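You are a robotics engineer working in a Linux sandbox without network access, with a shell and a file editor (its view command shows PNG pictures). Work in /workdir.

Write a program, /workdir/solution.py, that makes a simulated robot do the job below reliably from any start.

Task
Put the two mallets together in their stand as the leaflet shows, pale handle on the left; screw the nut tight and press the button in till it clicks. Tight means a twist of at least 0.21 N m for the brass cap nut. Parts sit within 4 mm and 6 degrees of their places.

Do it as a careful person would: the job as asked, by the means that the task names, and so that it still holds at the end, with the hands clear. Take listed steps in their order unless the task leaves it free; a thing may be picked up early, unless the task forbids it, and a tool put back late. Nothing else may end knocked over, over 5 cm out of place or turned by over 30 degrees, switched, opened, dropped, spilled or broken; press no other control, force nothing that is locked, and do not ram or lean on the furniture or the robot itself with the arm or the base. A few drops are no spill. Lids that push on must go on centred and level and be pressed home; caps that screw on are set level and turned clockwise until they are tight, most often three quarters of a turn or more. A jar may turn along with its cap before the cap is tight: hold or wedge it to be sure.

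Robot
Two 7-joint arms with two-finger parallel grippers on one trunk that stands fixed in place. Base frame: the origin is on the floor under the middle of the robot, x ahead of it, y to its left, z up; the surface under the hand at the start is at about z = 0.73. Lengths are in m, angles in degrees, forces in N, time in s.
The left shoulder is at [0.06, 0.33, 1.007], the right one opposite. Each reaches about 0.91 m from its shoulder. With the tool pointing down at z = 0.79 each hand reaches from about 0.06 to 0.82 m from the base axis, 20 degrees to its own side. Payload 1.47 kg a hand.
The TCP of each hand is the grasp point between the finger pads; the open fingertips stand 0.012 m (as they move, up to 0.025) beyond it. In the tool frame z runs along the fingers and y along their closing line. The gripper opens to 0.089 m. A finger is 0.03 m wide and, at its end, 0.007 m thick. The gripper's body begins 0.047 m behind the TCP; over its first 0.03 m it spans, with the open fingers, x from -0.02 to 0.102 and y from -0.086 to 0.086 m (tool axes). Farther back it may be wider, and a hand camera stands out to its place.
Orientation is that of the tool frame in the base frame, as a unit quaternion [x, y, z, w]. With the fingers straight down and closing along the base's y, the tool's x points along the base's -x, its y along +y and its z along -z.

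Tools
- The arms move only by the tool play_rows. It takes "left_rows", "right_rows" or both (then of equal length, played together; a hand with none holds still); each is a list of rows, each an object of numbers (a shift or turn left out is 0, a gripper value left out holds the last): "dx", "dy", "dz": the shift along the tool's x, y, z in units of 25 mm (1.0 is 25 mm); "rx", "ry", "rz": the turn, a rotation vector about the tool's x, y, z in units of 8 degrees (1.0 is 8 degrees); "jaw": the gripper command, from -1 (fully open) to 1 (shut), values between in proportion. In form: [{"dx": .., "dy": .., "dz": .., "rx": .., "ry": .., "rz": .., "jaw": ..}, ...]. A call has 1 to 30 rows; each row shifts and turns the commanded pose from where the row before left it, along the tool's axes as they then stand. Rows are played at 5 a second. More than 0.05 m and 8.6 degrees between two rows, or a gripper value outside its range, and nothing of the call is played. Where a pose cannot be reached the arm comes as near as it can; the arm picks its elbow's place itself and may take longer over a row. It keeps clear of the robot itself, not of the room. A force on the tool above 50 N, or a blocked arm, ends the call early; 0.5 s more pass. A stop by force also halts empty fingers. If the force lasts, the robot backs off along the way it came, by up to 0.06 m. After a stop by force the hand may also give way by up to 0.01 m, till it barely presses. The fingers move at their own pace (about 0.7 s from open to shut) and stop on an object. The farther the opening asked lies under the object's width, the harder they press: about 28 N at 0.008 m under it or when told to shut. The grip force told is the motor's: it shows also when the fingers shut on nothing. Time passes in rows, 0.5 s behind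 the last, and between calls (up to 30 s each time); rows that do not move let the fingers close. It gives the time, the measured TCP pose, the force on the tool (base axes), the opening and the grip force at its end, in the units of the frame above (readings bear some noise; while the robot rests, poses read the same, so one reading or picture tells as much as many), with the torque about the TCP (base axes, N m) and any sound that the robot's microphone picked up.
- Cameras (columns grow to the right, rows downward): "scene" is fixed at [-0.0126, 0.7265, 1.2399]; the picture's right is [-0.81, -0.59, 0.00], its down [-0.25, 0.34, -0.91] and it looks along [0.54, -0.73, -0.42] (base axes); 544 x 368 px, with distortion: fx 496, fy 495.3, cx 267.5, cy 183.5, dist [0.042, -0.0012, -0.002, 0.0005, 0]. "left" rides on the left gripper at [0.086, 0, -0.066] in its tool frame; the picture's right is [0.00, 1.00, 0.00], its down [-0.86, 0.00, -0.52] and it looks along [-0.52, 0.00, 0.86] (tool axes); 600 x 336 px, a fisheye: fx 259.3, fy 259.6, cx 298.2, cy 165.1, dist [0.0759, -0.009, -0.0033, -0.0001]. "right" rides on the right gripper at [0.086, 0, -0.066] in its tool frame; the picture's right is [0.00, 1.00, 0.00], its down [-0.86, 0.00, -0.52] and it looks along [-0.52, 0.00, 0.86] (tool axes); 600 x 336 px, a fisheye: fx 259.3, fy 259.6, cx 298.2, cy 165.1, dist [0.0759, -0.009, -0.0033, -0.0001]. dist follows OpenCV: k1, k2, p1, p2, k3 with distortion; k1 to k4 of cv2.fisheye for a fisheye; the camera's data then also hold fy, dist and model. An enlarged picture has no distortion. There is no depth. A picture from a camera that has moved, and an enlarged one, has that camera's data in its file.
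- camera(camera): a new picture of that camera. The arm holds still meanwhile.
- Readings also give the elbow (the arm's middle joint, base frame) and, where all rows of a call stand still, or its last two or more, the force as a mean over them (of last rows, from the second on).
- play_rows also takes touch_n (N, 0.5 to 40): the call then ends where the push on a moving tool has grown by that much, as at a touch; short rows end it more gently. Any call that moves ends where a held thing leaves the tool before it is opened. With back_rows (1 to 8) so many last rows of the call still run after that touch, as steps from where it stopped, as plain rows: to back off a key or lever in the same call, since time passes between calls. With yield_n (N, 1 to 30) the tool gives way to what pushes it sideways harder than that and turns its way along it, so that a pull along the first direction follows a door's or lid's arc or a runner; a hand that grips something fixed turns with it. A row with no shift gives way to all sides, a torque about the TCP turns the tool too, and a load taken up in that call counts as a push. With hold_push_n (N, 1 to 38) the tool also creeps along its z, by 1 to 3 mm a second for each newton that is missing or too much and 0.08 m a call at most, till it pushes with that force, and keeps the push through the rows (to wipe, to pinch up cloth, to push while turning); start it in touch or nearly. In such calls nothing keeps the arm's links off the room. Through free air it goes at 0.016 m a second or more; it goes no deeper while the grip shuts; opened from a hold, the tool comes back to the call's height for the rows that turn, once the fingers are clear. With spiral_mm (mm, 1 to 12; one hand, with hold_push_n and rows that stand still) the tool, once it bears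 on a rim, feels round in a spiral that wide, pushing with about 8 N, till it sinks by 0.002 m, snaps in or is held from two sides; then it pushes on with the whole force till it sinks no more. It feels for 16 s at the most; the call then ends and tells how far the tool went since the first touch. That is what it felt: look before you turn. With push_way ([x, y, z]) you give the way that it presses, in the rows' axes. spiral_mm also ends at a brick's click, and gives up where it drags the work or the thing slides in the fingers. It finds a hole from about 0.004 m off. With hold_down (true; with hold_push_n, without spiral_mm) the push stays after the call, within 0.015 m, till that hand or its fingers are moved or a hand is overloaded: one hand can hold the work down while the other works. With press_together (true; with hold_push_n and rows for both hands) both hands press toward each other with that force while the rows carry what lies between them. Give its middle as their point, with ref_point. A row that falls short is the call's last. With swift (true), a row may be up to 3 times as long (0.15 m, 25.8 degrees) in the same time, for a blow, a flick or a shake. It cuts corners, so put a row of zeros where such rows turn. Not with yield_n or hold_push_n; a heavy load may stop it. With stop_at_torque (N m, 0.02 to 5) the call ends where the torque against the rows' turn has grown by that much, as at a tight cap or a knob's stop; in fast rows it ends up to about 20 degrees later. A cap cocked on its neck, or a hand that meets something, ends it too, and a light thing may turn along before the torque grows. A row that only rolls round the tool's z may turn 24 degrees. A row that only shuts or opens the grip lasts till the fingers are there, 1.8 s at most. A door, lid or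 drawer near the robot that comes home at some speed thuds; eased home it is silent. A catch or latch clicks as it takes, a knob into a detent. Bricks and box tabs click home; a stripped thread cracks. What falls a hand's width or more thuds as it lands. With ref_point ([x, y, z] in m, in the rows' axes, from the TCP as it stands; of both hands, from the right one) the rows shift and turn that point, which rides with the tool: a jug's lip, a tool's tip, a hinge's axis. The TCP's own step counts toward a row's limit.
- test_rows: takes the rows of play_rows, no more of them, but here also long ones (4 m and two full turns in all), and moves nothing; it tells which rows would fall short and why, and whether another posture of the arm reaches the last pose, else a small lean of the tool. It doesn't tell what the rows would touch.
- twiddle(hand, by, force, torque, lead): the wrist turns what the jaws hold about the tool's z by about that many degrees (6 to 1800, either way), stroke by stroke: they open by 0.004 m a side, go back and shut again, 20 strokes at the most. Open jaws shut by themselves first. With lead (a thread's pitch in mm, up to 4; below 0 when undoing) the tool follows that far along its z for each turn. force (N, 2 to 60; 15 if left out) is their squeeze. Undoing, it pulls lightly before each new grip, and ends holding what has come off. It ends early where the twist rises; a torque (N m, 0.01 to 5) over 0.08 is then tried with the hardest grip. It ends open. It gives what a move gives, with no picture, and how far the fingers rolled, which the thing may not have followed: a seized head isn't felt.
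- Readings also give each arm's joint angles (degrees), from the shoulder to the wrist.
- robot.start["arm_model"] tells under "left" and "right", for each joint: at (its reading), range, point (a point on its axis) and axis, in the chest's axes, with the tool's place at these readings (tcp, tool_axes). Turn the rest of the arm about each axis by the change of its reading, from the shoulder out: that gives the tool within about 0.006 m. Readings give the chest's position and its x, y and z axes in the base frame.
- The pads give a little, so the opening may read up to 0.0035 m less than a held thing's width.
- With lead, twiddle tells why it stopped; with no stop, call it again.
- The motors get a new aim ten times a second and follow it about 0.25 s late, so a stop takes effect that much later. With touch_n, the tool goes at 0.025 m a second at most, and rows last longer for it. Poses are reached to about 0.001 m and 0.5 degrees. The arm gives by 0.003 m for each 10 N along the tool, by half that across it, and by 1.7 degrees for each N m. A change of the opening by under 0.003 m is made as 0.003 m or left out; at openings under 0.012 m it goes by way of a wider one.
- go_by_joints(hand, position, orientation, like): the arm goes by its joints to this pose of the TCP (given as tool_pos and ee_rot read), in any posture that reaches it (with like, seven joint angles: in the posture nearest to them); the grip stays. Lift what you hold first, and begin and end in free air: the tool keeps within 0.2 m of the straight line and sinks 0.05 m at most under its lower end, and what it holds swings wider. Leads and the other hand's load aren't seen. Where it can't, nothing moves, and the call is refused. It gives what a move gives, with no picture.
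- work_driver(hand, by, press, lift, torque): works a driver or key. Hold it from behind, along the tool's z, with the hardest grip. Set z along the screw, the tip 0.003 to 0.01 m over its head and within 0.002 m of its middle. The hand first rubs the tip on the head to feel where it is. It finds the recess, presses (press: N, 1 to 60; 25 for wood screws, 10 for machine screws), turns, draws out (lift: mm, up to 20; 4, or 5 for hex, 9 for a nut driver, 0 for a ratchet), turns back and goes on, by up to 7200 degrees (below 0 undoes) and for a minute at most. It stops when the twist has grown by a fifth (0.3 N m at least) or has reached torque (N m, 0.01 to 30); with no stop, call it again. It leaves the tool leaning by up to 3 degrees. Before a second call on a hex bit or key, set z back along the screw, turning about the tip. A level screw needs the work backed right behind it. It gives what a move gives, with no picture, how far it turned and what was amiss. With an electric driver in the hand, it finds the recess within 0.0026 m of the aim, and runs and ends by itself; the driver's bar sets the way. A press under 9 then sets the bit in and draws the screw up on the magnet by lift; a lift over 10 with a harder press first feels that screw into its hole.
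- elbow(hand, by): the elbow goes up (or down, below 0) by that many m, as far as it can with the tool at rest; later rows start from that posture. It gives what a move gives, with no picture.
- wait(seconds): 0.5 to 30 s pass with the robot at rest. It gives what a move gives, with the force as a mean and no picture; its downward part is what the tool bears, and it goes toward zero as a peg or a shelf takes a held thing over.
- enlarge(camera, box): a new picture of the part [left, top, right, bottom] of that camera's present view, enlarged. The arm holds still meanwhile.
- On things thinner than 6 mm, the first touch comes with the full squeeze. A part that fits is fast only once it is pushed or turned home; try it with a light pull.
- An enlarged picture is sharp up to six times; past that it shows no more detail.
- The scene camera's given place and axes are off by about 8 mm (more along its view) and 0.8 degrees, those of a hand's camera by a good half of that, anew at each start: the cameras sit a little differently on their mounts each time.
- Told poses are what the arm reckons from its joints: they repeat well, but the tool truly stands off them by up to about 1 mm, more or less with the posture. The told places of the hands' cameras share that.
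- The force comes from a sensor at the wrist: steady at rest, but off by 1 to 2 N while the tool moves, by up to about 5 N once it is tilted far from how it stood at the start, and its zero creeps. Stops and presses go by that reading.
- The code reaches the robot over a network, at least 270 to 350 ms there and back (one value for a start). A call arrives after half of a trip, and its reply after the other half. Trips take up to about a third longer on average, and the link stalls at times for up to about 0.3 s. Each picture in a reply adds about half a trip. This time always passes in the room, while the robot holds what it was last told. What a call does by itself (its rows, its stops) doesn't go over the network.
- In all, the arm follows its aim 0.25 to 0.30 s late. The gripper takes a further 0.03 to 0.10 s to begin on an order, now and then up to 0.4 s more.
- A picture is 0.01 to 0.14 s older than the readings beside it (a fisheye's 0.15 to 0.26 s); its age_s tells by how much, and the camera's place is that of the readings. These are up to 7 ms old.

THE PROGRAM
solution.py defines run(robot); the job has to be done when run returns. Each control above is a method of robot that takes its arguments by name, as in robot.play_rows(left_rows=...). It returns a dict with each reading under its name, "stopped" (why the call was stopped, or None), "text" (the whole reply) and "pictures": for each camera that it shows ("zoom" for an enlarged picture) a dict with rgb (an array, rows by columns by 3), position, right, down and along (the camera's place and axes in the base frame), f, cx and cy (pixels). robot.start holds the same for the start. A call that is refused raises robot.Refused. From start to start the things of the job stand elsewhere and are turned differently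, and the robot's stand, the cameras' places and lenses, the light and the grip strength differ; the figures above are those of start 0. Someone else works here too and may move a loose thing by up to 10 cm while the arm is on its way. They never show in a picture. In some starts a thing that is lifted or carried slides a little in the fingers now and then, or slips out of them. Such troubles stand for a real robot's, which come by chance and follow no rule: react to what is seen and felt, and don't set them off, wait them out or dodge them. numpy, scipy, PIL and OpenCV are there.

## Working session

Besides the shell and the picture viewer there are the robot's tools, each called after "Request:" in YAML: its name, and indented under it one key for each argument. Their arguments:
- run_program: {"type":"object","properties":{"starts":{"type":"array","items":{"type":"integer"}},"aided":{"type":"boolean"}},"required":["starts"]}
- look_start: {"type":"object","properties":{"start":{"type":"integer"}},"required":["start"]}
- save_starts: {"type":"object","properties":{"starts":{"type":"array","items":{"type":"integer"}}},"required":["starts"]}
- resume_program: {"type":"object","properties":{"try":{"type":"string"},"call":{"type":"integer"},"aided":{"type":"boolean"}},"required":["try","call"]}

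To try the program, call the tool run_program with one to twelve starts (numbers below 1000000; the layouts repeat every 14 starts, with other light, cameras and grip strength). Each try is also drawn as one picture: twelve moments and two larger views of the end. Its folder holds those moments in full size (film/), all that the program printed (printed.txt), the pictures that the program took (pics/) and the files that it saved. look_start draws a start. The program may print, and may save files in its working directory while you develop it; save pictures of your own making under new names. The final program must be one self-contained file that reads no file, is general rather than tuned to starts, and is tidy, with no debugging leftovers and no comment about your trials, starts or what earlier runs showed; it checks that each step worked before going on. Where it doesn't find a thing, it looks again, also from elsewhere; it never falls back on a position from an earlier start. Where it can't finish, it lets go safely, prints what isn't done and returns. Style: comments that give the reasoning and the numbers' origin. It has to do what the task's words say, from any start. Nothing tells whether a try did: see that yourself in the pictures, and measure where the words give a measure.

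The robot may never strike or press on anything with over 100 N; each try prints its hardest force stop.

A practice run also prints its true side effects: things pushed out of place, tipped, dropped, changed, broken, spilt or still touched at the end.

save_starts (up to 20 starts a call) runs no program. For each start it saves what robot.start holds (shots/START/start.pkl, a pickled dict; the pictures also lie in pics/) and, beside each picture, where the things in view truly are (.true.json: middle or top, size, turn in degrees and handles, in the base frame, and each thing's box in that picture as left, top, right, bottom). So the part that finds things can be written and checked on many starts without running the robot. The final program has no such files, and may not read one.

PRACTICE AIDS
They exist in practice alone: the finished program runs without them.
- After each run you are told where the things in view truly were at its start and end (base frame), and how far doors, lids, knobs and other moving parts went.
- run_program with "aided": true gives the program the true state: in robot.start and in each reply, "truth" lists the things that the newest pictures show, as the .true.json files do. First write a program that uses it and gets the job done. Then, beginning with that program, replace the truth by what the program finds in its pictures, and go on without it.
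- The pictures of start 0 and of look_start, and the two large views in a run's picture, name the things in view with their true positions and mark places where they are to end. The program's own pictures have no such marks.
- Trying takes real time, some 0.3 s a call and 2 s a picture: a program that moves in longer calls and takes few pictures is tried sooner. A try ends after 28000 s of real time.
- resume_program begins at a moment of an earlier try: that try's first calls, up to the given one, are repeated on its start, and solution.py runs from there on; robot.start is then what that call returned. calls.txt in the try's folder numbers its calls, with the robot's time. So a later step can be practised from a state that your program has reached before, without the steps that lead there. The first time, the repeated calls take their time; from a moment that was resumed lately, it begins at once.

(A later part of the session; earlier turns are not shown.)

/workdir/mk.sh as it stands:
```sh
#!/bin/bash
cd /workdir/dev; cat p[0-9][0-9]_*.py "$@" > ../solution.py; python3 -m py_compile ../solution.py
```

```bash
cd /workdir/dev; cat p30_view.py
```

```text
# ---------------------------------------------------------------------------
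# Pictures
# ---------------------------------------------------------------------------
# Colours as (log red/green, log blue/green), less the table's, which cancels a camera's cast. Light and
# shade spread each material along a line; given are its ends, its width, and the range of the
# brightness (log, against the picture's mean). All are read off pictures of the kit.
COLOURS = {
    "table": ((0.00, 0.00), (0.02, -0.02), 0.04, (-9, 9)),
    "card": ((0.20, 0.06), (0.24, 0.02), 0.035, (-0.3, 9)),
    "black": ((0.20, 0.07), (0.26, 0.02), 0.045, (-9, -0.5)),
    "dark": ((0.34, 0.03), (0.51, -0.20), 0.04, (-9, 0.4)),
    "brown": ((0.61, -0.24), (0.70, -0.48), 0.045, (-9, 9)),
    "pale": ((0.26, -0.13), (0.42, -0.34), 0.045, (-1.0, 9)),
    "brass": ((0.27, -0.42), (0.57, -1.15), 0.08, (-9, 9)),
}


def blocked(points, eye, shape, pose, margin):
    """Which lines of sight from the points to the eye pass closer to the shape than `margin`."""
    points, eye = apply(inv(pose), points), apply(inv(pose), eye)
    way, length = unit(eye - points), np.linalg.norm(eye - points, axis=1)
    nearest = np.clip(((shape.middle - points) * way).sum(1), 0, length)
    run, end = np.maximum(nearest - shape.radius, 0), np.minimum(nearest + shape.radius, length)
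    going = np.linalg.norm(points + nearest[:, None] * way - shape.middle, axis=1) < shape.radius + margin
    hit = np.zeros(len(points), bool)
    while going.any():
        # Each step is as long as the free room around the last point, so nothing is jumped over.
        room = shape.distance(points[going] + run[going, None] * way[going], holes=True) - margin
        hit[going] = room < 0
        run[going] += np.maximum(room, 2 * MM)
        going &= ~hit & (run < end)
    return hit


class Lens:
    def __init__(self, picture):
        self.f = np.array([picture["f"], picture.get("fy", picture["f"])])
        self.centre, self.size = np.array([picture["cx"], picture["cy"]]), np.array(picture["rgb"].shape[1::-1])
        self.dist = picture["dist"] if picture.get("model") == "fisheye" else None

    def project(self, q):
        """Pixels of points given in the camera's axes."""
        if self.dist is None:
            return q[..., :2] / np.maximum(q[..., 2:], 1e-3) * self.f + self.centre
        r = np.hypot(q[..., 0], q[..., 1]) + 1e-12
        t = np.minimum(np.arctan2(r, q[..., 2]), 1.5)
        return q[..., :2] * (t * np.polyval([*self.dist[::-1], 1], t * t) / r)[..., None] * self.f + self.centre


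class Camera:
    """A hand's camera. `seat` is its told pose on the tool; `mount` and `table_hue` are learnt."""

    def __init__(self, picture, tool):
        self.lens, self.seat = Lens(picture), inv(tool) @ told_pose(picture)
        self.mount, self.table_hue = np.eye(4), None


class View:
    """A picture, its camera, and the hand that was in front of that camera."""

    def __init__(self, picture, camera, tool, gap):
        self.camera, self.tool, self.hand = camera, tool, Shape(*finger_bodies(gap), palm_bodies()[0])
        self.lens, self.told = Lens(picture), told_pose(picture)
        self.smooth = cv2.GaussianBlur(np.asarray(picture["rgb"], np.float32), (0, 0), 0.8)
        # A fisheye leaves the corners black.
        self.lit = cv2.erode((self.smooth.max(2) > (-1 if self.lens.dist is None else 9)).astype(np.float32), np.ones((3, 3)))
        self.likeness = {}
        self.take_mount()

    def take_mount(self):
        """Place the camera by its mount as known now, and mark the pixels that the hand leaves free."""
        self.pose = self.told @ self.camera.mount
        self.back, self.eye = inv(self.pose), self.pose[:3, 3]
        self.free = self.lit.copy()
        for body in self.hand.bodies:
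            self.paint_out(self.free, apply(self.tool @ body.frame, body.skin(15 * MM)))

    def paint_out(self, mask, points):
        """Clear the part of `mask` that the points span."""
        points = points[apply(self.back, points)[:, 2] > 0.02]
        if len(points) > 3:
            outline = cv2.convexHull(np.clip(self.project(points), -5000, 5000).astype(np.int32))
            cv2.fillConvexPoly(mask, outline, 0)
            cv2.polylines(mask, [outline], True, 0, 7)

    def scale(self, point):
        """Pixels per metre at that point."""
        return self.lens.f[0] / norm(point - self.eye)

    def project(self, points):
        return self.lens.project(apply(self.back, points))

    def sample(self, image, pixels):
        """Values of `image` at any array of pixels; zero outside the picture."""
        flat = pixels.reshape(-1, 2).astype(np.float32)
        padded = np.vstack([flat, np.zeros((512 - len(flat) % 512, 2), np.float32)]).reshape(-1, 512, 2)
        values = cv2.remap(image, padded, None, cv2.INTER_LINEAR)
        return values.reshape((-1,) + image.shape[2:])[:len(flat)].reshape(pixels.shape[:-1] + image.shape[2:])

    def sees(self, points, others):
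        """Which points lie in the picture, hidden neither by the hand nor by the other things."""
        seen = self.sample(self.lit, self.project(points)) > 0.99
        for shape, pose, margin in [(self.hand, self.tool, 0.8 * MM)] + [(t.shape, t.pose, -0.3 * MM) for t in others]:
            seen[seen] = ~blocked(points[seen], self.eye, shape, pose, margin)
        return seen

    def hue(self):
        """Log red/green and log blue/green of each pixel; the added 4 calms the grain of dark pixels."""
        log = np.log(self.smooth + 4)
        return log[..., [0, 2]] - log[..., [1]]

    def made_of(self, stuff):
        """For each pixel, how likely it shows that material."""
        if not self.likeness:
            hue, level = self.hue() - self.camera.table_hue, self.smooth.mean(2) + 4
            bright = np.log(level / level[self.free > 0].mean())
            for name, (a, b, width, (darkest, brightest)) in COLOURS.items():
                line = np.subtract(b, a)
                along = np.clip((hue - a) @ line / (line @ line), 0, 1)
                off = (((hue - a - along[..., None] * line) / width) ** 2).sum(2)
                off += ((bright - np.clip(bright, darkest, brightest)) / 0.2) ** 2
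                self.likeness[name] = np.exp(-0.5 * off).astype(np.float32)
            # A pixel 2.5 widths off every line is likelier something else.
            total = sum(self.likeness.values()) + np.exp(-0.5 * 2.5 ** 2).astype(np.float32)
            self.likeness = {name: p / total for name, p in self.likeness.items()}
        return self.likeness[stuff]

    def colour_share(self, thing, others):
        """How much of what should be visible of the thing has its colour."""
        stuff = thing.shape.bodies[0].stuff
        skin = thing.shape.skin(3 * MM, stuff)
        points = apply(thing.pose, skin[thing.shape.in_sight(skin, apply(inv(thing.pose), self.eye))])
        points = points[self.sees(points, others)]
        return self.sample(self.made_of(stuff), self.project(points)).sum() / max(len(points), 10)


def mark(colour, edges):
    """How well pictures bear a thing out, from 0 to 2: both its colour and its edges have to be there."""
    return 2 * np.sqrt(max(colour, 0) * edges)


def told_pose(picture):
    T = shift(picture["position"])
    T[:3, :3] = Rotation.from_matrix(np.array([picture["right"], picture["down"], picture["along"]], float).T).as_matrix()
    return T


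def grid(middle, half, step):
    """A level grid of points about `middle`, x along the first axis."""
    xs, ys = (np.arange(-int(h / step), int(h / step) + 1) * step for h in np.broadcast_to(half, 2))
    return middle + xs[:, None, None] * X + ys[None, :, None] * Y


def search(views, shape, pose, half, turns, count=1):
    """Slide the shape's silhouette over the views, up to `half` from `pose` and turned by each of `turns`.

    A place scores by how much more of the shape's colour lies inside the silhouette than in a band around
    it. Returns the `count` best places as (score, pose)."""
    stuff, middle = shape.bodies[0].stuff, apply(pose, shape.middle)
    step = float(np.clip(shape.radius / 16, 1.2 * MM, 3 * MM))
    if np.max(half) > 0.1:
        step *= 1.6
    skin, band = shape.skin(step, stuff), int(round((4 * MM + shape.radius / 30) / step))
    pad = int(1.4 * shape.radius / step) + band
    cells = grid(middle, np.add(half, pad * step), step)
    layers = []
    for view in views:
        pixels = view.project(cells)
        free = view.sample(view.free, pixels)
        if free.any():
            # The silhouette is drawn for the spot of the searched area that lies nearest under the camera.
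            spot = middle + np.r_[np.clip((view.eye - middle)[:2], np.negative(half), half), 0]
            layers.append((np.dstack([free * view.sample(view.made_of(stuff), pixels), free]), view.eye - spot))
    best, best_turn = np.zeros(cells.shape[:2]), np.zeros(cells.shape[:2])
    for degrees in turns if layers else ():
        points = apply(turn(Z, degrees), apply(pose, skin) - middle)
        inside = around = 0
        for layer, eye in layers:
            flat = eye[:2] + (points[:, :2] - eye[:2]) * (eye[2] / np.maximum(eye[2] - points[:, 2:], 0.02))
            body = np.zeros((2 * pad + 1, 2 * pad + 1), np.float32)
            body[tuple(np.clip(np.round(flat / step).astype(int) + pad, 0, 2 * pad).T)] = 1
            body = cv2.morphologyEx(body, cv2.MORPH_CLOSE, np.ones((3, 3)))
            rim = cv2.dilate(body, cv2.getStructuringElement(cv2.MORPH_ELLIPSE, (2 * band + 1,) * 2)) - body
            inside = inside + cv2.filter2D(layer, -1, body / body.sum(), borderType=cv2.BORDER_CONSTANT)
            around = around + cv2.filter2D(layer, -1, rim / rim.sum(), borderType=cv2.BORDER_CONSTANT)
        # A silhouette that is mostly out of sight cannot score fully.
        score = inside[..., 0] / np.maximum(inside[..., 1], 0.7) - around[..., 0] / np.maximum(around[..., 1], 0.3)
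        best_turn[score > best] = degrees
        best = np.maximum(best, score)
    best, best_turn, cells = (a[pad:-pad, pad:-pad] for a in (best, best_turn, cells))
    found = []
    for _ in range(count):
        i = np.unravel_index(best.argmax(), best.shape)
        found.append((best[i], shift(cells[i]) @ turn(Z, best_turn[i]) @ shift(-middle) @ pose))
        best[np.linalg.norm(cells - cells[i], axis=2) < 25 * MM] = 0
    return found


class Outline:
    """The edges that a shape should show in one view, and the picture's edges across them."""

    def __init__(self, view, shape, pose, reach, others):
        self.view = view
        scale = view.scale(apply(pose, shape.middle))
        points, tangents = shape.edges(apply(inv(pose), view.eye), max(3 / scale, shape.radius / 45))
        pixels = view.project(apply(pose, points))
        along = unit(view.project(apply(pose, points + 1e-4 * tangents)) - pixels)
        seen = view.sees(apply(pose, points), others)
        self.points, self.pixels, along = points[seen], pixels[seen], along[seen]
        self.across = along[:, ::-1] * [1, -1]
        self.scale, half = scale, int(reach * scale) + 4
        self.steps = np.arange(-half + 1, half)
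        if not len(self.points):
            self.strength = self.found = np.zeros((0, len(self.steps)))
            return
        line = self.pixels[:, None] + np.arange(-half, half + 1)[:, None] * self.across[:, None]
        colour = np.mean([view.sample(view.smooth, line + k * along[:, None]) for k in (-1.5, 0, 1.5)], axis=0)
        change = colour[:, 2:] - colour[:, :-2]
        # A change of hue counts double: grain and shade change only the brightness.
        level = cv2.blur(colour, (7, 1))[:, 1:-1] + 12
        shade = (change * level).sum(2, keepdims=True) / (level * level).sum(2, keepdims=True)
        hue = np.linalg.norm(change - shade * level, axis=2) / np.linalg.norm(level, axis=2)
        slope = np.hypot(shade[..., 0], 2.5 * hue)
        free = view.sample(view.lit, line) > 0.99
        raw = np.linalg.norm(change, axis=2)
        left, right = np.roll(raw, 1, 1), np.roll(raw, -1, 1)
        peak = (raw > left) & (raw >= right) & free[:, 2:] & free[:, :-2]
        peak[:, [0, -1]] = False
        self.found = self.steps + 0.5 * (left - right) / np.minimum(left + right - 2 * raw, -1e-6) * peak
        # Saturating, so that one glaring edge does not outvote the many ordinary ones.
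        self.strength = peak * slope ** 2 / (slope ** 2 + 0.12 ** 2)

    def offsets(self, pose):
        """How far (pixels) each model edge lies across from where it was sampled."""
        return ((self.view.project(apply(pose, self.points)) - self.pixels) * self.across).sum(1)

    def match(self, offsets, width):
        """The likeliest picture edge for each model edge, and its weight."""
        weight = self.strength * np.exp(-0.5 * ((self.found - offsets[:, None]) / width) ** 2)
        best = weight.argmax(1)
        rows = np.arange(len(best))
        return self.found[rows, best], weight[rows, best]


def fit(views, things, move, spread, reach, others=(), start=None):
    """Fit move(v), by which the things have moved together (or one move for each view), to edges up to `reach`
    off; v has the prior deviations `spread`. Returns v, and for each thing the share of its visible edges that
    the pictures confirm."""
    def poses(v):
        return np.broadcast_to(move(v), (len(views), 4, 4))[:, None] @ np.array([t.pose for t in things])

    spread = np.array(spread, float)
    v = np.zeros(len(spread)) if start is None else np.array(start, float)
    for width in (reach, reach / 2.5, 0):
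        outlines = {}
        for i, row in enumerate(poses(v)):
            placed = [Placed(t.shape, T) for t, T in zip(things, row)]
            for k, t in enumerate(placed):
                outline = Outline(views[i], t.shape, t.pose, 2 * width, [*others, *placed[:k], *placed[k + 1:]])
                if len(outline.points) > 12:
                    outlines[i, k] = outline
        for narrow in (1, 0.8, 0.6, 0.5, 0.4):
            pose, nudged = poses(v), [poses(v + d) for d in np.diag(spread * 1e-3)]
            A, b = np.eye(len(v)), -v / spread
            for key, o in outlines.items():
                now = o.offsets(pose[key])
                J = np.array([o.offsets(T[key]) - now for T in nudged]).T * 1e3
                found, weight = o.match(now, max(1.2, width * narrow * o.scale))
                A, b = A + J.T @ (weight[:, None] * J), b + J.T @ (weight * (found - now))
            v = v + np.linalg.solve(A, b) * spread
    pose, support = poses(v), [[] for _ in things]
    for (i, k), o in outlines.items():
        support[k] += list(o.match(o.offsets(pose[i, k]), max(1.2, 0.35 * MM * o.scale))[1])
    return v, np.array([np.mean(weights or 0) for weights in support])
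```

```bash
cd /workdir/dev; cat d_log.py off.py t21.py t22.py
```

```text
# ---- development logging (not part of the final program)
import pickle, time, traceback, sys
np.set_printoptions(precision=4, suppress=True, linewidth=170)
LOG = open('log.txt', 'w'); REC = []; TRUTH = {}; CALLS = [0]; NOW = [0.0]
def L(*a):
    print(f'[{CALLS[0]} {NOW[0]:.0f}s cpu{time.process_time():.0f}]', *a, file=LOG, flush=True)
_print = print
class Proxy:
    def __init__(self, robot):
        self._r = robot; self.start = robot.start; self.Refused = robot.Refused
    def __getattr__(self, name):
        f = getattr(self._r, name)
        def call(**k):
            try:
                r = f(**k)
            except self.Refused as e:
                L('  REFUSED', name, str(e)[:300], {x: np.round(v, 3).tolist() for x, v in k.items() if x in ('position', 'orientation', 'like')}, [np.round(np.degrees(a.q)) for a in JOB[0].arms]); raise
            CALLS[0] += 1; NOW[0] = r.get('time_s', NOW[0])
            tl = r.get('truth', []) or []
            for t in tl:
                TRUTH[t['name']] = [u for u in tl if u['name'] == t['name']]
            side = k.get('hand') or k.get('camera') or ('left' if 'left_rows' in k else 'right')
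            a = {x: (len(v) if x.endswith('rows') else v) for x, v in k.items() if x not in ('position', 'orientation', 'like', 'hand', 'camera', 'push_way')}
            if side + '_tool_pos' in r:
                L('  ', name, side, a, np.array(r[side + '_tool_pos']), 'F', r.get(side + '_wrist_force'), 'M', r.get(side + '_moment'), 'gap', r.get(side + '_finger_gap'), r.get(side + '_gripper_force'), (r.get('stopped') or '')[:110], r.get('heard') or '', r.get('fingers rolled') or '')
            else:
                L('  ', name, side, a)
            return r
        return call
_vi = View.__init__
def _init(self, picture, camera, tool, gap):
    _vi(self, picture, camera, tool, gap); self.n = len(REC)
    REC.append(dict(pic=picture, tool=tool, gap=gap, side=camera.side, mount=camera.mount, hue=camera.table_hue, call=CALLS[0], truth=dict(TRUTH),
                    poses={t.name: t.pose for t in JOB[0].bench.things} if JOB else None,
                    load={a.side: (a.load.name, a.load_pose) for a in JOB[0].arms if a.load} if JOB else None))
View.__init__ = _init
_ai = Arm.__init__
def _init2(self, robot, side, *a):
    _ai(self, robot, side, *a); self.camera.side = side
Arm.__init__ = _init2
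JOB = []; LASTVIEW = [None]
_photo = Arm.photo
def _ph(self, *a, **k):
    LASTVIEW[0] = _photo(self, *a, **k); return LASTVIEW[0]
Arm.photo = _ph
def overlay(tag, things):
    view = LASTVIEW[0]
    im = np.ascontiguousarray(np.asarray(REC[view.n]['pic']['rgb'])[..., ::-1].astype(np.uint8))
    for t in things:
        if t.pose is None: continue
        p, _ = t.shape.edges(apply(inv(t.pose), view.eye), 4 / view.scale(apply(t.pose, t.shape.middle))); P = apply(t.pose, p); P = P[view.sees(P, [o for o in things if o is not t and o.pose is not None])]
        for u in np.round(view.project(P)).astype(int):
            if 0 <= u[0] < im.shape[1] and 0 <= u[1] < im.shape[0]: im[u[1], u[0]] = (0, 255, 0)
    cv2.putText(im, f'{CALLS[0]} {tag}', (5, 20), 0, 0.6, (255, 255, 255), 2)
    cv2.imwrite(f'ov{CALLS[0]:04d}.png', im)
_fit = fit; FITS = []
def fit(*a, **k):
    r = _fit(*a, **k); FITS.append(r); return r
_mark = mark; MARK = [None]
def mark(c, e):
    MARK[0] = f'mark {_mark(c, e):.2f} (c{c:.2f} e{e:.2f})'; return _mark(c, e)
TN = {'pale handle': 'pale studded handle', 'brown handle': 'brown bored handle', 'dark head': 'dark tapered head', 'cross head': 'pale cross head', 'cap nut': 'brass cap nut', 'button': 'dark wooden button'}
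def tr(name, mid):
    c = [t for n, ts in TRUTH.items() for t in ts if 'centre' in t and (n == TN.get(name, name) or ('ferrule' in name and 'ferrule' in n))]
    if not c: return ''
    t = min(c, key=lambda t: norm(np.array(t['centre']) - mid))
    return f" truth-err {np.round((mid - np.array(t['centre'])) * 1000, 1)} tilt {t.get('tilt')}"
def desc(x):
    if isinstance(x, Step): return x.part.name
    if isinstance(x, Thing): return x.name
    if isinstance(x, Arm): return x.side
    if isinstance(x, Seat): return f'seat({x.part.name} {x.pose[:3, 3]})'
    if isinstance(x, Plan): return f'plan({x.cost:.2f} {x.arm and x.arm.side} tilt {x.way is not None and round(angle(x.way[-1][:3, 2], -Z))} at {x.grasp is not None and np.round(inv(x.grasp)[:3, 3] * 1000, 1)})'
    if isinstance(x, np.ndarray): return str(x[:3, 3]) if x.shape == (4, 4) else str(x.shape if x.size > 8 else x)
    if isinstance(x, (tuple, list)): return '(' + ', '.join(map(desc, x[:6])) + ')'
    if isinstance(x, float): return f'{x:.4f}'
    return str(x)[:40]
def traced(cls, name):
    f = getattr(cls, name)
    def g(self, *a, **k):
        L('>', name, *map(desc, a)); FITS.clear()
        try:
            r = f(self, *a, **k)
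        except Setback as e:
            if not hasattr(e, 'logged'): L('< SETBACK', name, e); e.logged = 1
            if name == 'measure_load': L('   fits', MARK[0], np.round(max(FITS, key=lambda f: f[1][0])[0], 1)); overlay('FAILED load', [Placed(a[0].load.shape, a[0].pose @ a[0].load_pose)])
            raise
        if name == 'measure_load':
            v, s = max(FITS, key=lambda f: f[1][0]); P = a[0].pose @ a[0].load_pose
            L('   LOAD', a[0].load.name, MARK[0], np.round(v, 1), len(FITS), tr(a[0].load.name, apply(P, a[0].load.shape.middle))); overlay(f'load {s[0]:.2f}', [Placed(a[0].load.shape, P)])
        elif name == 'measure_stack':
            v, s = max(FITS[:9], key=lambda f: f[1].sum() + f[1][-1] - np.maximum(np.abs(f[0][:3]) - 4, 0).sum()); st = [x.part for x in self.stack(a[1])]
            L('   STACK', a[1].name, r, MARK[0], np.round(v, 1), np.round(s, 2), FITS[9:] and np.round(max(FITS[9:], key=lambda f: f[1][0])[0], 1), 'lean', np.round(np.degrees(a[1].pose[:2, 2]), 2), tr(st[-1].name, st[-1].middle) if st else ''); overlay(f'stack {np.round(s, 2)}', st + ([Placed(a[0].load.shape, a[0].pose @ a[0].load_pose)] if a[0].load else []))
        elif name in ('take_stock', 'survey'):
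            for t in self.bench.things: L('   ', t.name, t.pose is not None and (t.middle, round(heading(t.pose[:3, 0])), round(angle(t.pose[:3, 2], Z)), tr(t.name, t.middle)))
        elif r is not None: L('<', name, desc(r))
        return r
    setattr(cls, name, g)
for _n in dir(Job):
    if not _n.startswith('_') and _n not in ('straight', 'stack', 'on_axis', 'seat', 'check_hold', 'as_before', 'run', 'holds', 'to_do', 'is_home', 'mount', 'stop_steadying', 'let_go') and callable(getattr(Job, _n)) and not getattr(getattr(Job, _n), 'quiet', 0): traced(Job, _n)
_ex = Bench.examine
def _examine(self, thing, views, pose, *a):
    r = _ex(self, thing, views, pose, *a)
    if len(views) == 1 and isinstance(thing, Part):
        L('   EXAMINE', thing.name, MARK[0], 'moved', np.round((apply(r[1], thing.shape.middle) - apply(pose, thing.shape.middle)) * 1000, 1), tr(thing.name, apply(r[1], thing.shape.middle))); overlay(f'examine {r[0]:.2f}', [Placed(thing.shape, r[1])])
    return r
Bench.examine = _examine
_ad = Bench.adopt
def _adopt(self, found):
    _ad(self, found)
    L('   MARKS', [(t.name, float(round(m, 2)), t.pose is p) for m, p, t in sorted(found, key=lambda f: -f[0]) if m > 0.7])
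Bench.adopt = _adopt
_ji = Job.__init__
def _jinit(self, robot):
    _ji(self, robot); JOB.append(self)
Job.__init__ = _jinit
_run = run
def run(robot):
    try:
        _run(Proxy(robot))
    except Exception:
        L(traceback.format_exc()); print(traceback.format_exc()[-600:])
    finally:
        L('end'); print('calls', CALLS[0], 'time', NOW[0], 'cpu', round(time.process_time()))
        pickle.dump(dict(rec=REC, start=robot.start), open('rec.pkl', 'wb'))
# offline harness: rebuild the survey of a recorded run
import sys,glob,pickle,time; sys.path.insert(0,'/workdir'); sys.path.insert(0,'/workdir/dev')
import numpy as np
ns={}
exec(''.join(open(f).read() for f in sorted(glob.glob('/workdir/dev/p[0-9][0-9]_*.py'))),ns)
globals().update({k:v for k,v in ns.items() if not k.startswith('__')})
from lay import layout
from montage import montage
np.set_printoptions(precision=4, suppress=True, linewidth=170)
def load(path):
    d=pickle.load(open(path,'rb')); st=d['start']; cams={}
    for side in('left','right'):
        T=shift(st[side+'_tool_pos']); T[:3,:3]=Rotation.from_quat(st[side+'_ee_rot']).as_matrix()
        cams[side]=Camera(st['pictures'][side],T); cams[side].side=side
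    views=[View(r['pic'],cams[r['side']],r['tool'],r['gap']) for r in d['rec']]
    return d,cams,views
def survey(L):
    d,cams,views=load(glob.glob(f'/workdir/runs/01[45]_start{L}/rec.pkl')[0]); b=Bench()
    learn_table_hue(views[0]); learn_table_hue(views[5])
    b.find(b.stand,views[:2],turns=np.arange(-30,31,6))
    Ts=[b.calibrate(cams['left'],views[2:5]+views[1:2]),b.calibrate(cams['right'],views[7:10]+views[6:7])]
    for v in views: v.take_mount()
    b.stand.pose=blend(*Ts,.5)
    return d,cams,views,b
def cached(L):
    import os
    f=f'/workdir/dev/cache/{L}.pkl'
    if not os.path.exists(f):
        d,cams,views,b=survey(L); pickle.dump(({k:(c.mount,c.table_hue) for k,c in cams.items()},b.stand.pose),open(f,'wb')); return d,cams,views,b
    d,cams,views=load(glob.glob(f'/workdir/runs/01[45]_start{L}/rec.pkl')[0]); b=Bench(); m,b.stand.pose=pickle.load(open(f,'rb'))
    for k,c in cams.items(): c.mount,c.table_hue=m[k]
    for v in views: v.take_mount()
    return d,cams,views,b
NAMES={'pale studded handle':'pale','brown bored handle':'brown','dark tapered head':'head','pale cross head':'cross','brass cap nut':'nut','dark wooden button':'button','fittings block':'block'}
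def draw(view,things,col=(0,255,0)):
    im=np.ascontiguousarray(view.smooth[...,::-1].astype(np.uint8))
    for t in things:
        if t.pose is None: continue
        p,_=t.shape.edges(apply(inv(t.pose),view.eye),2.5/view.scale(t.middle)); P=apply(t.pose,p); P=P[view.sees(P,[])]
        for u in np.round(view.project(P)).astype(int):
            if 0<=u[0]<im.shape[1] and 0<=u[1]<im.shape[0]: im[u[1],u[0]]=col
    return im
def replay(run):
    """views of a logged run, with the mounts and hues that were in force"""
    d=pickle.load(open(glob.glob(f'/workdir/runs/{run}*/rec.pkl')[0],'rb')); st=d['start']; views=[]
    for r in d['rec']:
        side=r['side']; T=shift(st[side+'_tool_pos']); T[:3,:3]=Rotation.from_quat(st[side+'_ee_rot']).as_matrix()
        c=Camera(st['pictures'][side],T); c.side=side; c.mount=r['mount']; c.table_hue=r['hue'] if r['hue'] is not None else next(q['hue'] for q in d['rec'] if q['side']==side and q['hue'] is not None)
        v=View(r['pic'],c,r['tool'],r['gap']); v.rec=r; v.call=r['call']; views.append(v)
    return views
def bench_at(view):
    b=Bench()
    for t in b.things:
        if t.name!='cradle': t.pose=view.rec['poses'][t.name]
    return b
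def stuffmap(v):
    cols=dict(table=(60,110,60),card=(200,200,200),black=(30,30,30),dark=(120,0,120),brown=(0,60,200),pale=(150,255,255),brass=(255,160,0))
    return np.clip(sum(v.made_of(k)[...,None]*np.array(c) for k,c in cols.items()),0,255).astype(np.uint8)
def job_at(run, call, mounted=None):
    V=[v for v in replay(run) if v.call<=call]; v=V[-1]; st=pickle.load(open(glob.glob(f'/workdir/runs/{run}*/rec.pkl')[0],'rb'))['start']
    class R: start=st
    job=Job(R); b=job.bench
    for t in b.things:
        if t.name!='cradle': t.pose=v.rec['poses'][t.name]
    job.mounted={s.part for s in job.steps if s.part.pose is not None and norm((s.part.pose-job.straight(s.handle,s.home))[:3,3])<0.015}
    job.done=set(job.mounted)
    return job,b,V
from off import *
job,b,V=job_at('020_start0',1000); b.map_clutter(V[-5:])
def show(p): return (round(float(p.cost),2),p.arm and p.arm.side,p.way is not None and round(angle(p.way[-1][:3,2],-Z)), p.grasp is not None and np.round(inv(p.grasp)[:3,3]*1000))
for part in (b.nut,b.button,b.head,b.ferrules[0],b.cross):
  step=next(s for s in job.steps if s.part is part); keep=part.pose
  for lie in part.lies[1:]:
    later=[s for s in job.steps[job.steps.index(step):]]; saved=[s.part.pose for s in later]
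    for s in later: s.part.pose=None
    part.pose=shift([0.52,-0.06,0])@turn(Z,40)@resting(part.shape,lie); line=[part.name,round(angle(lie[:3,2],Z))]; t=time.time()
    for k in range(4):
        seat=job.seat(step); plan=best_plan(takings(job.arms,part.pose,seat),seat)
        mv=plan.cost>AWKWARD and job.detour(part,seat,contextlib.nullcontext,plan.cost-1)
        if not mv: line.append(('final',show(plan))); break
        part.pose=mv[1].pose; line.append((show(mv[0]),round(angle(part.pose[:3,2],Z))))
    print(*line,f'{time.time()-t:.0f}s',flush=True)
    for s,p in zip(later,saved): s.part.pose=p
from off import *
job,b,V=job_at('020_start0',1000); b.map_clutter(V[-5:]); b.nut.pose=None
part=b.button; part.pose=shift([0.52,-0.06,0])@turn(Z,40)@resting(part.shape,part.lies[3])
for lie in part.lies:
    rest=resting(part.shape,lie); g=grasps(part,part.pose,TABLE,Seat(part,rest)); print(len(g),[(round(c,2),round(angle(-(part.pose@x)[:3,2],Z))) for c,x in g][:10])
    pl=list(itertools.islice(takings(job.arms,part.pose,Seat(part,rest)),10)); print([round(p.cost,2) for p in pl])
```

```bash
cd /workdir; ./mk.sh d_log.py; wc solution.py
```

```text
  1975  13511 106046 solution.py
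```

Request:
run_program:
  starts: [12,1]
  aided: true

```text
start 12: the program ran to its end; ended at 917 s after 368 calls; force stops 0; side effects: none; picture: runs/021_start12/film.png
truly, at the start (base frame, m): pale studded handle middle [0.711, 0.357, 0.758], turned -83.0 degrees; brass ferrule middle [0.584, -0.061, 0.757], turned -96.0 degrees; dark tapered head middle [0.54, 0.102, 0.767], turned -89.0 degrees; brown bored handle middle [0.684, 0.424, 0.758], turned -83.0 degrees; brass ferrule middle [0.579, -0.111, 0.757], turned -96.0 degrees; pale cross head middle [0.837, -0.152, 0.753], turned -37.0 degrees; brass cap nut middle [0.575, -0.158, 0.758], turned -96.0 degrees; dark wooden button middle [0.81, -0.017, 0.742], turned -1.0 degrees; fittings block middle [0.577, -0.133, 0.74], turned -96.0 degrees; handle cradle middle [0.668, 0.387, 0.741], turned -83.0 degrees
truly, at the end (base frame, m): pale studded handle middle [0.725, 0.23, 0.847], turned -122.0 degrees; brass ferrule middle [0.725, 0.11, 0.865], turned -92.0 degrees; dark tapered head middle [0.725, 0.229, 0.909], turned 155.0 degrees; brown bored handle middle [0.725, 0.11, 0.828], turned -106.0 degrees; brass ferrule middle [0.725, 0.23, 0.865], turned 167.0 degrees; pale cross head middle [0.725, 0.11, 0.895], turned 89.0 degrees; brass cap nut middle [0.725, 0.23, 0.955], turned -118.0 degrees; dark wooden button middle [0.725, 0.11, 0.918], turned 5.0 degrees; pale segment middle [0.575, -0.419, 0.741], turned -80.0 degrees; pale segment middle [0.575, -0.497, 0.741], turned -106.0 degrees; pale segment middle [0.647, -0.419, 0.741], turned -82.0 degrees; dark segment middle [0.575, -0.575, 0.741], turned -91.0 degrees; fittings block middle [0.577,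 -0.133, 0.74], turned -95.0 degrees; handle cradle middle [0.668, 0.387, 0.741], turned -83.0 degrees; red segment middle [0.647, -0.497, 0.741], turned -115.0 degrees
Setback: the left arm was stopped: stopped (left hand): the held thing left the tool; the commanded pose is now the measured one.
Setback: the brown handle does not show as it should.
Setback: the right arm was stopped: stopped (right hand): the held thing left the tool; the commanded pose is now the measured one.
Both mallets stand assembled; the nut is tight, the button in.
calls 368 time 917.0 cpu 189

start 1: the program ran to its end; ended at 1460 s after 590 calls; force stops 0; side effects: none; picture: runs/021_start1/film.png
truly, at the start (base frame, m): pale studded handle middle [0.589, 0.324, 0.758], turned -55.0 degrees; brass ferrule middle [0.516, -0.127, 0.757], turned -85.0 degrees; dark tapered head middle [0.444, 0.007, 0.767], turned -95.0 degrees; brown bored handle middle [0.534, 0.37, 0.758], turned -55.0 degrees; brass ferrule middle [0.52, -0.177, 0.757], turned -85.0 degrees; pale cross head middle [0.695, -0.049, 0.753], turned -75.0 degrees; brass cap nut middle [0.524, -0.224, 0.758], turned -85.0 degrees; dark wooden button middle [0.748, -0.169, 0.742], turned -90.0 degrees; fittings block middle [0.522, -0.199, 0.74], turned -85.0 degrees; handle cradle middle [0.537, 0.33, 0.741], turned -55.0 degrees
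truly, at the end (base frame, m): pale studded handle middle [0.625, 0.13, 0.847], turned 163.0 degrees; brass ferrule middle [0.624, 0.01, 0.865], turned -84.0 degrees; dark tapered head middle [0.625, 0.129, 0.909], turned -175.0 degrees; brown bored handle middle [0.625, 0.01, 0.828], turned -48.0 degrees; brass ferrule middle [0.625, 0.129, 0.865], turned 92.0 degrees; pale cross head middle [0.625, 0.01, 0.895], turned -90.0 degrees; brass cap nut middle [0.625, 0.13, 0.955], turned -98.0 degrees; dark wooden button middle [0.625, 0.01, 0.918], turned -92.0 degrees; handle cradle middle [0.537, 0.33, 0.741], turned -55.0 degrees; pale segment middle [0.475, -0.519, 0.741], turned -80.0 degrees; fittings block middle [0.522, -0.199, 0.74], turned -85.0 degrees; pale segment middle [0.547, -0.519, 0.741], turned -82.0 degrees; pale segment middle [0.475, -0.597, 0.741], turned -106.0 degrees; red segment middle [0.547, -0.597, 0.741], turned -115.0 degrees
Setback: the brown handle does not go into its place.
Setback: the brown handle does not go into its place.
Setback: the right arm refused a call: it found no way there; nothing moved.
Setback: the right arm finds no free way.
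Setback: the right arm finds no free way.
Setback: the right arm finds no free way.
Both mallets stand assembled; the nut is tight, the button in.
calls 589 time 1459.7 cpu 357
```

View /workdir/runs/021_start12/film.png

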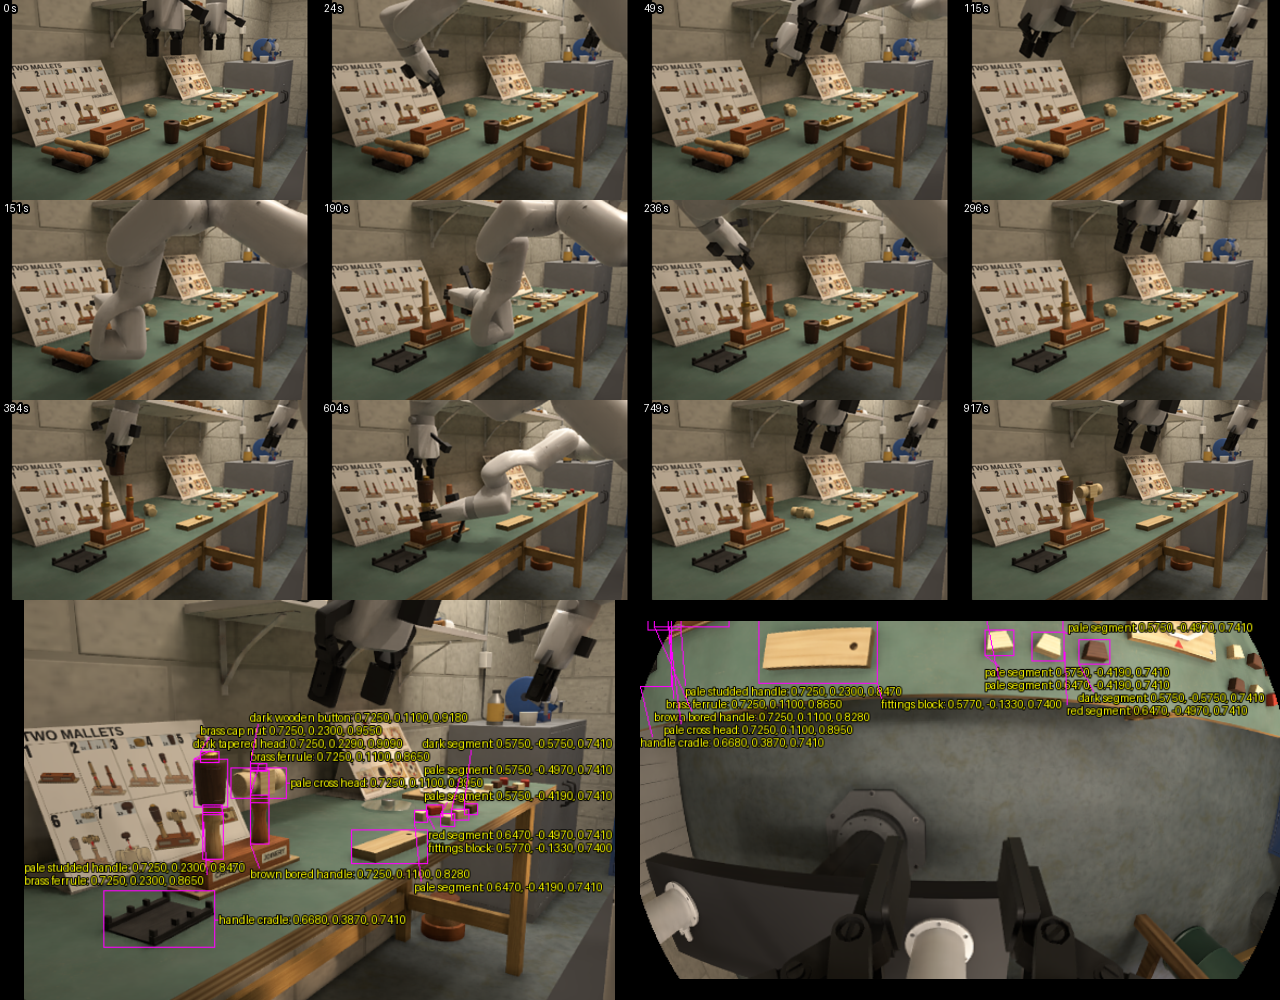

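```bash
cd /workdir; ./lg.sh 021_start1/ 170 2>/dev/null | head -5; ls runs/021_start1 | head -50; cat lg.sh
```

```text
calls.txt
film
film.png
log.txt
ov0040.png
ov0052.png
ov0063.png
ov0074.png
ov0078.png
ov0090.png
ov0100.png
ov0108.png
ov0118.png
ov0136.png
ov0137.png
ov0154.png
ov0163.png
ov0171.png
ov0181.png
ov0191.png
ov0210.png
ov0211.png
ov0228.png
ov0236.png
ov0247.png
ov0258.png
ov0269.png
ov0275.png
ov0291.png
ov0292.png
ov0293.png
ov0312.png
ov0320.png
ov0321.png
ov0331.png
ov0337.png
ov0344.png
ov0345.png
ov0353.png
ov0357.png
ov0366.png
ov0367.png
ov0374.png
ov0378.png
ov0389.png
ov0401.png
ov0402.png
ov0417.png
ov0424.png
ov0431.png
#!/bin/bash
# lg.sh run : the log without single calls
d=$(ls -d /workdir/runs/${1:-}* | tail -1); grep -v "\]    \(go_by_joints\|enlarge\|play_rows\|wait\|MARKS\)" $d/log.txt | grep -v "False$\|> \(measure_\|present\|reach_for\|bring\|leave\|prepare\|lower\|take \)\|< \(present\|reach_for\)\|\] *\(cradle\|stand\|leaflet\) " | sed 's/np.float64//g; s/array//g; s/ cpu[0-9]*//; s/functools.*//; s/truth-err/err/; s/  */ /g' | cut -c1-${2:-200}
```

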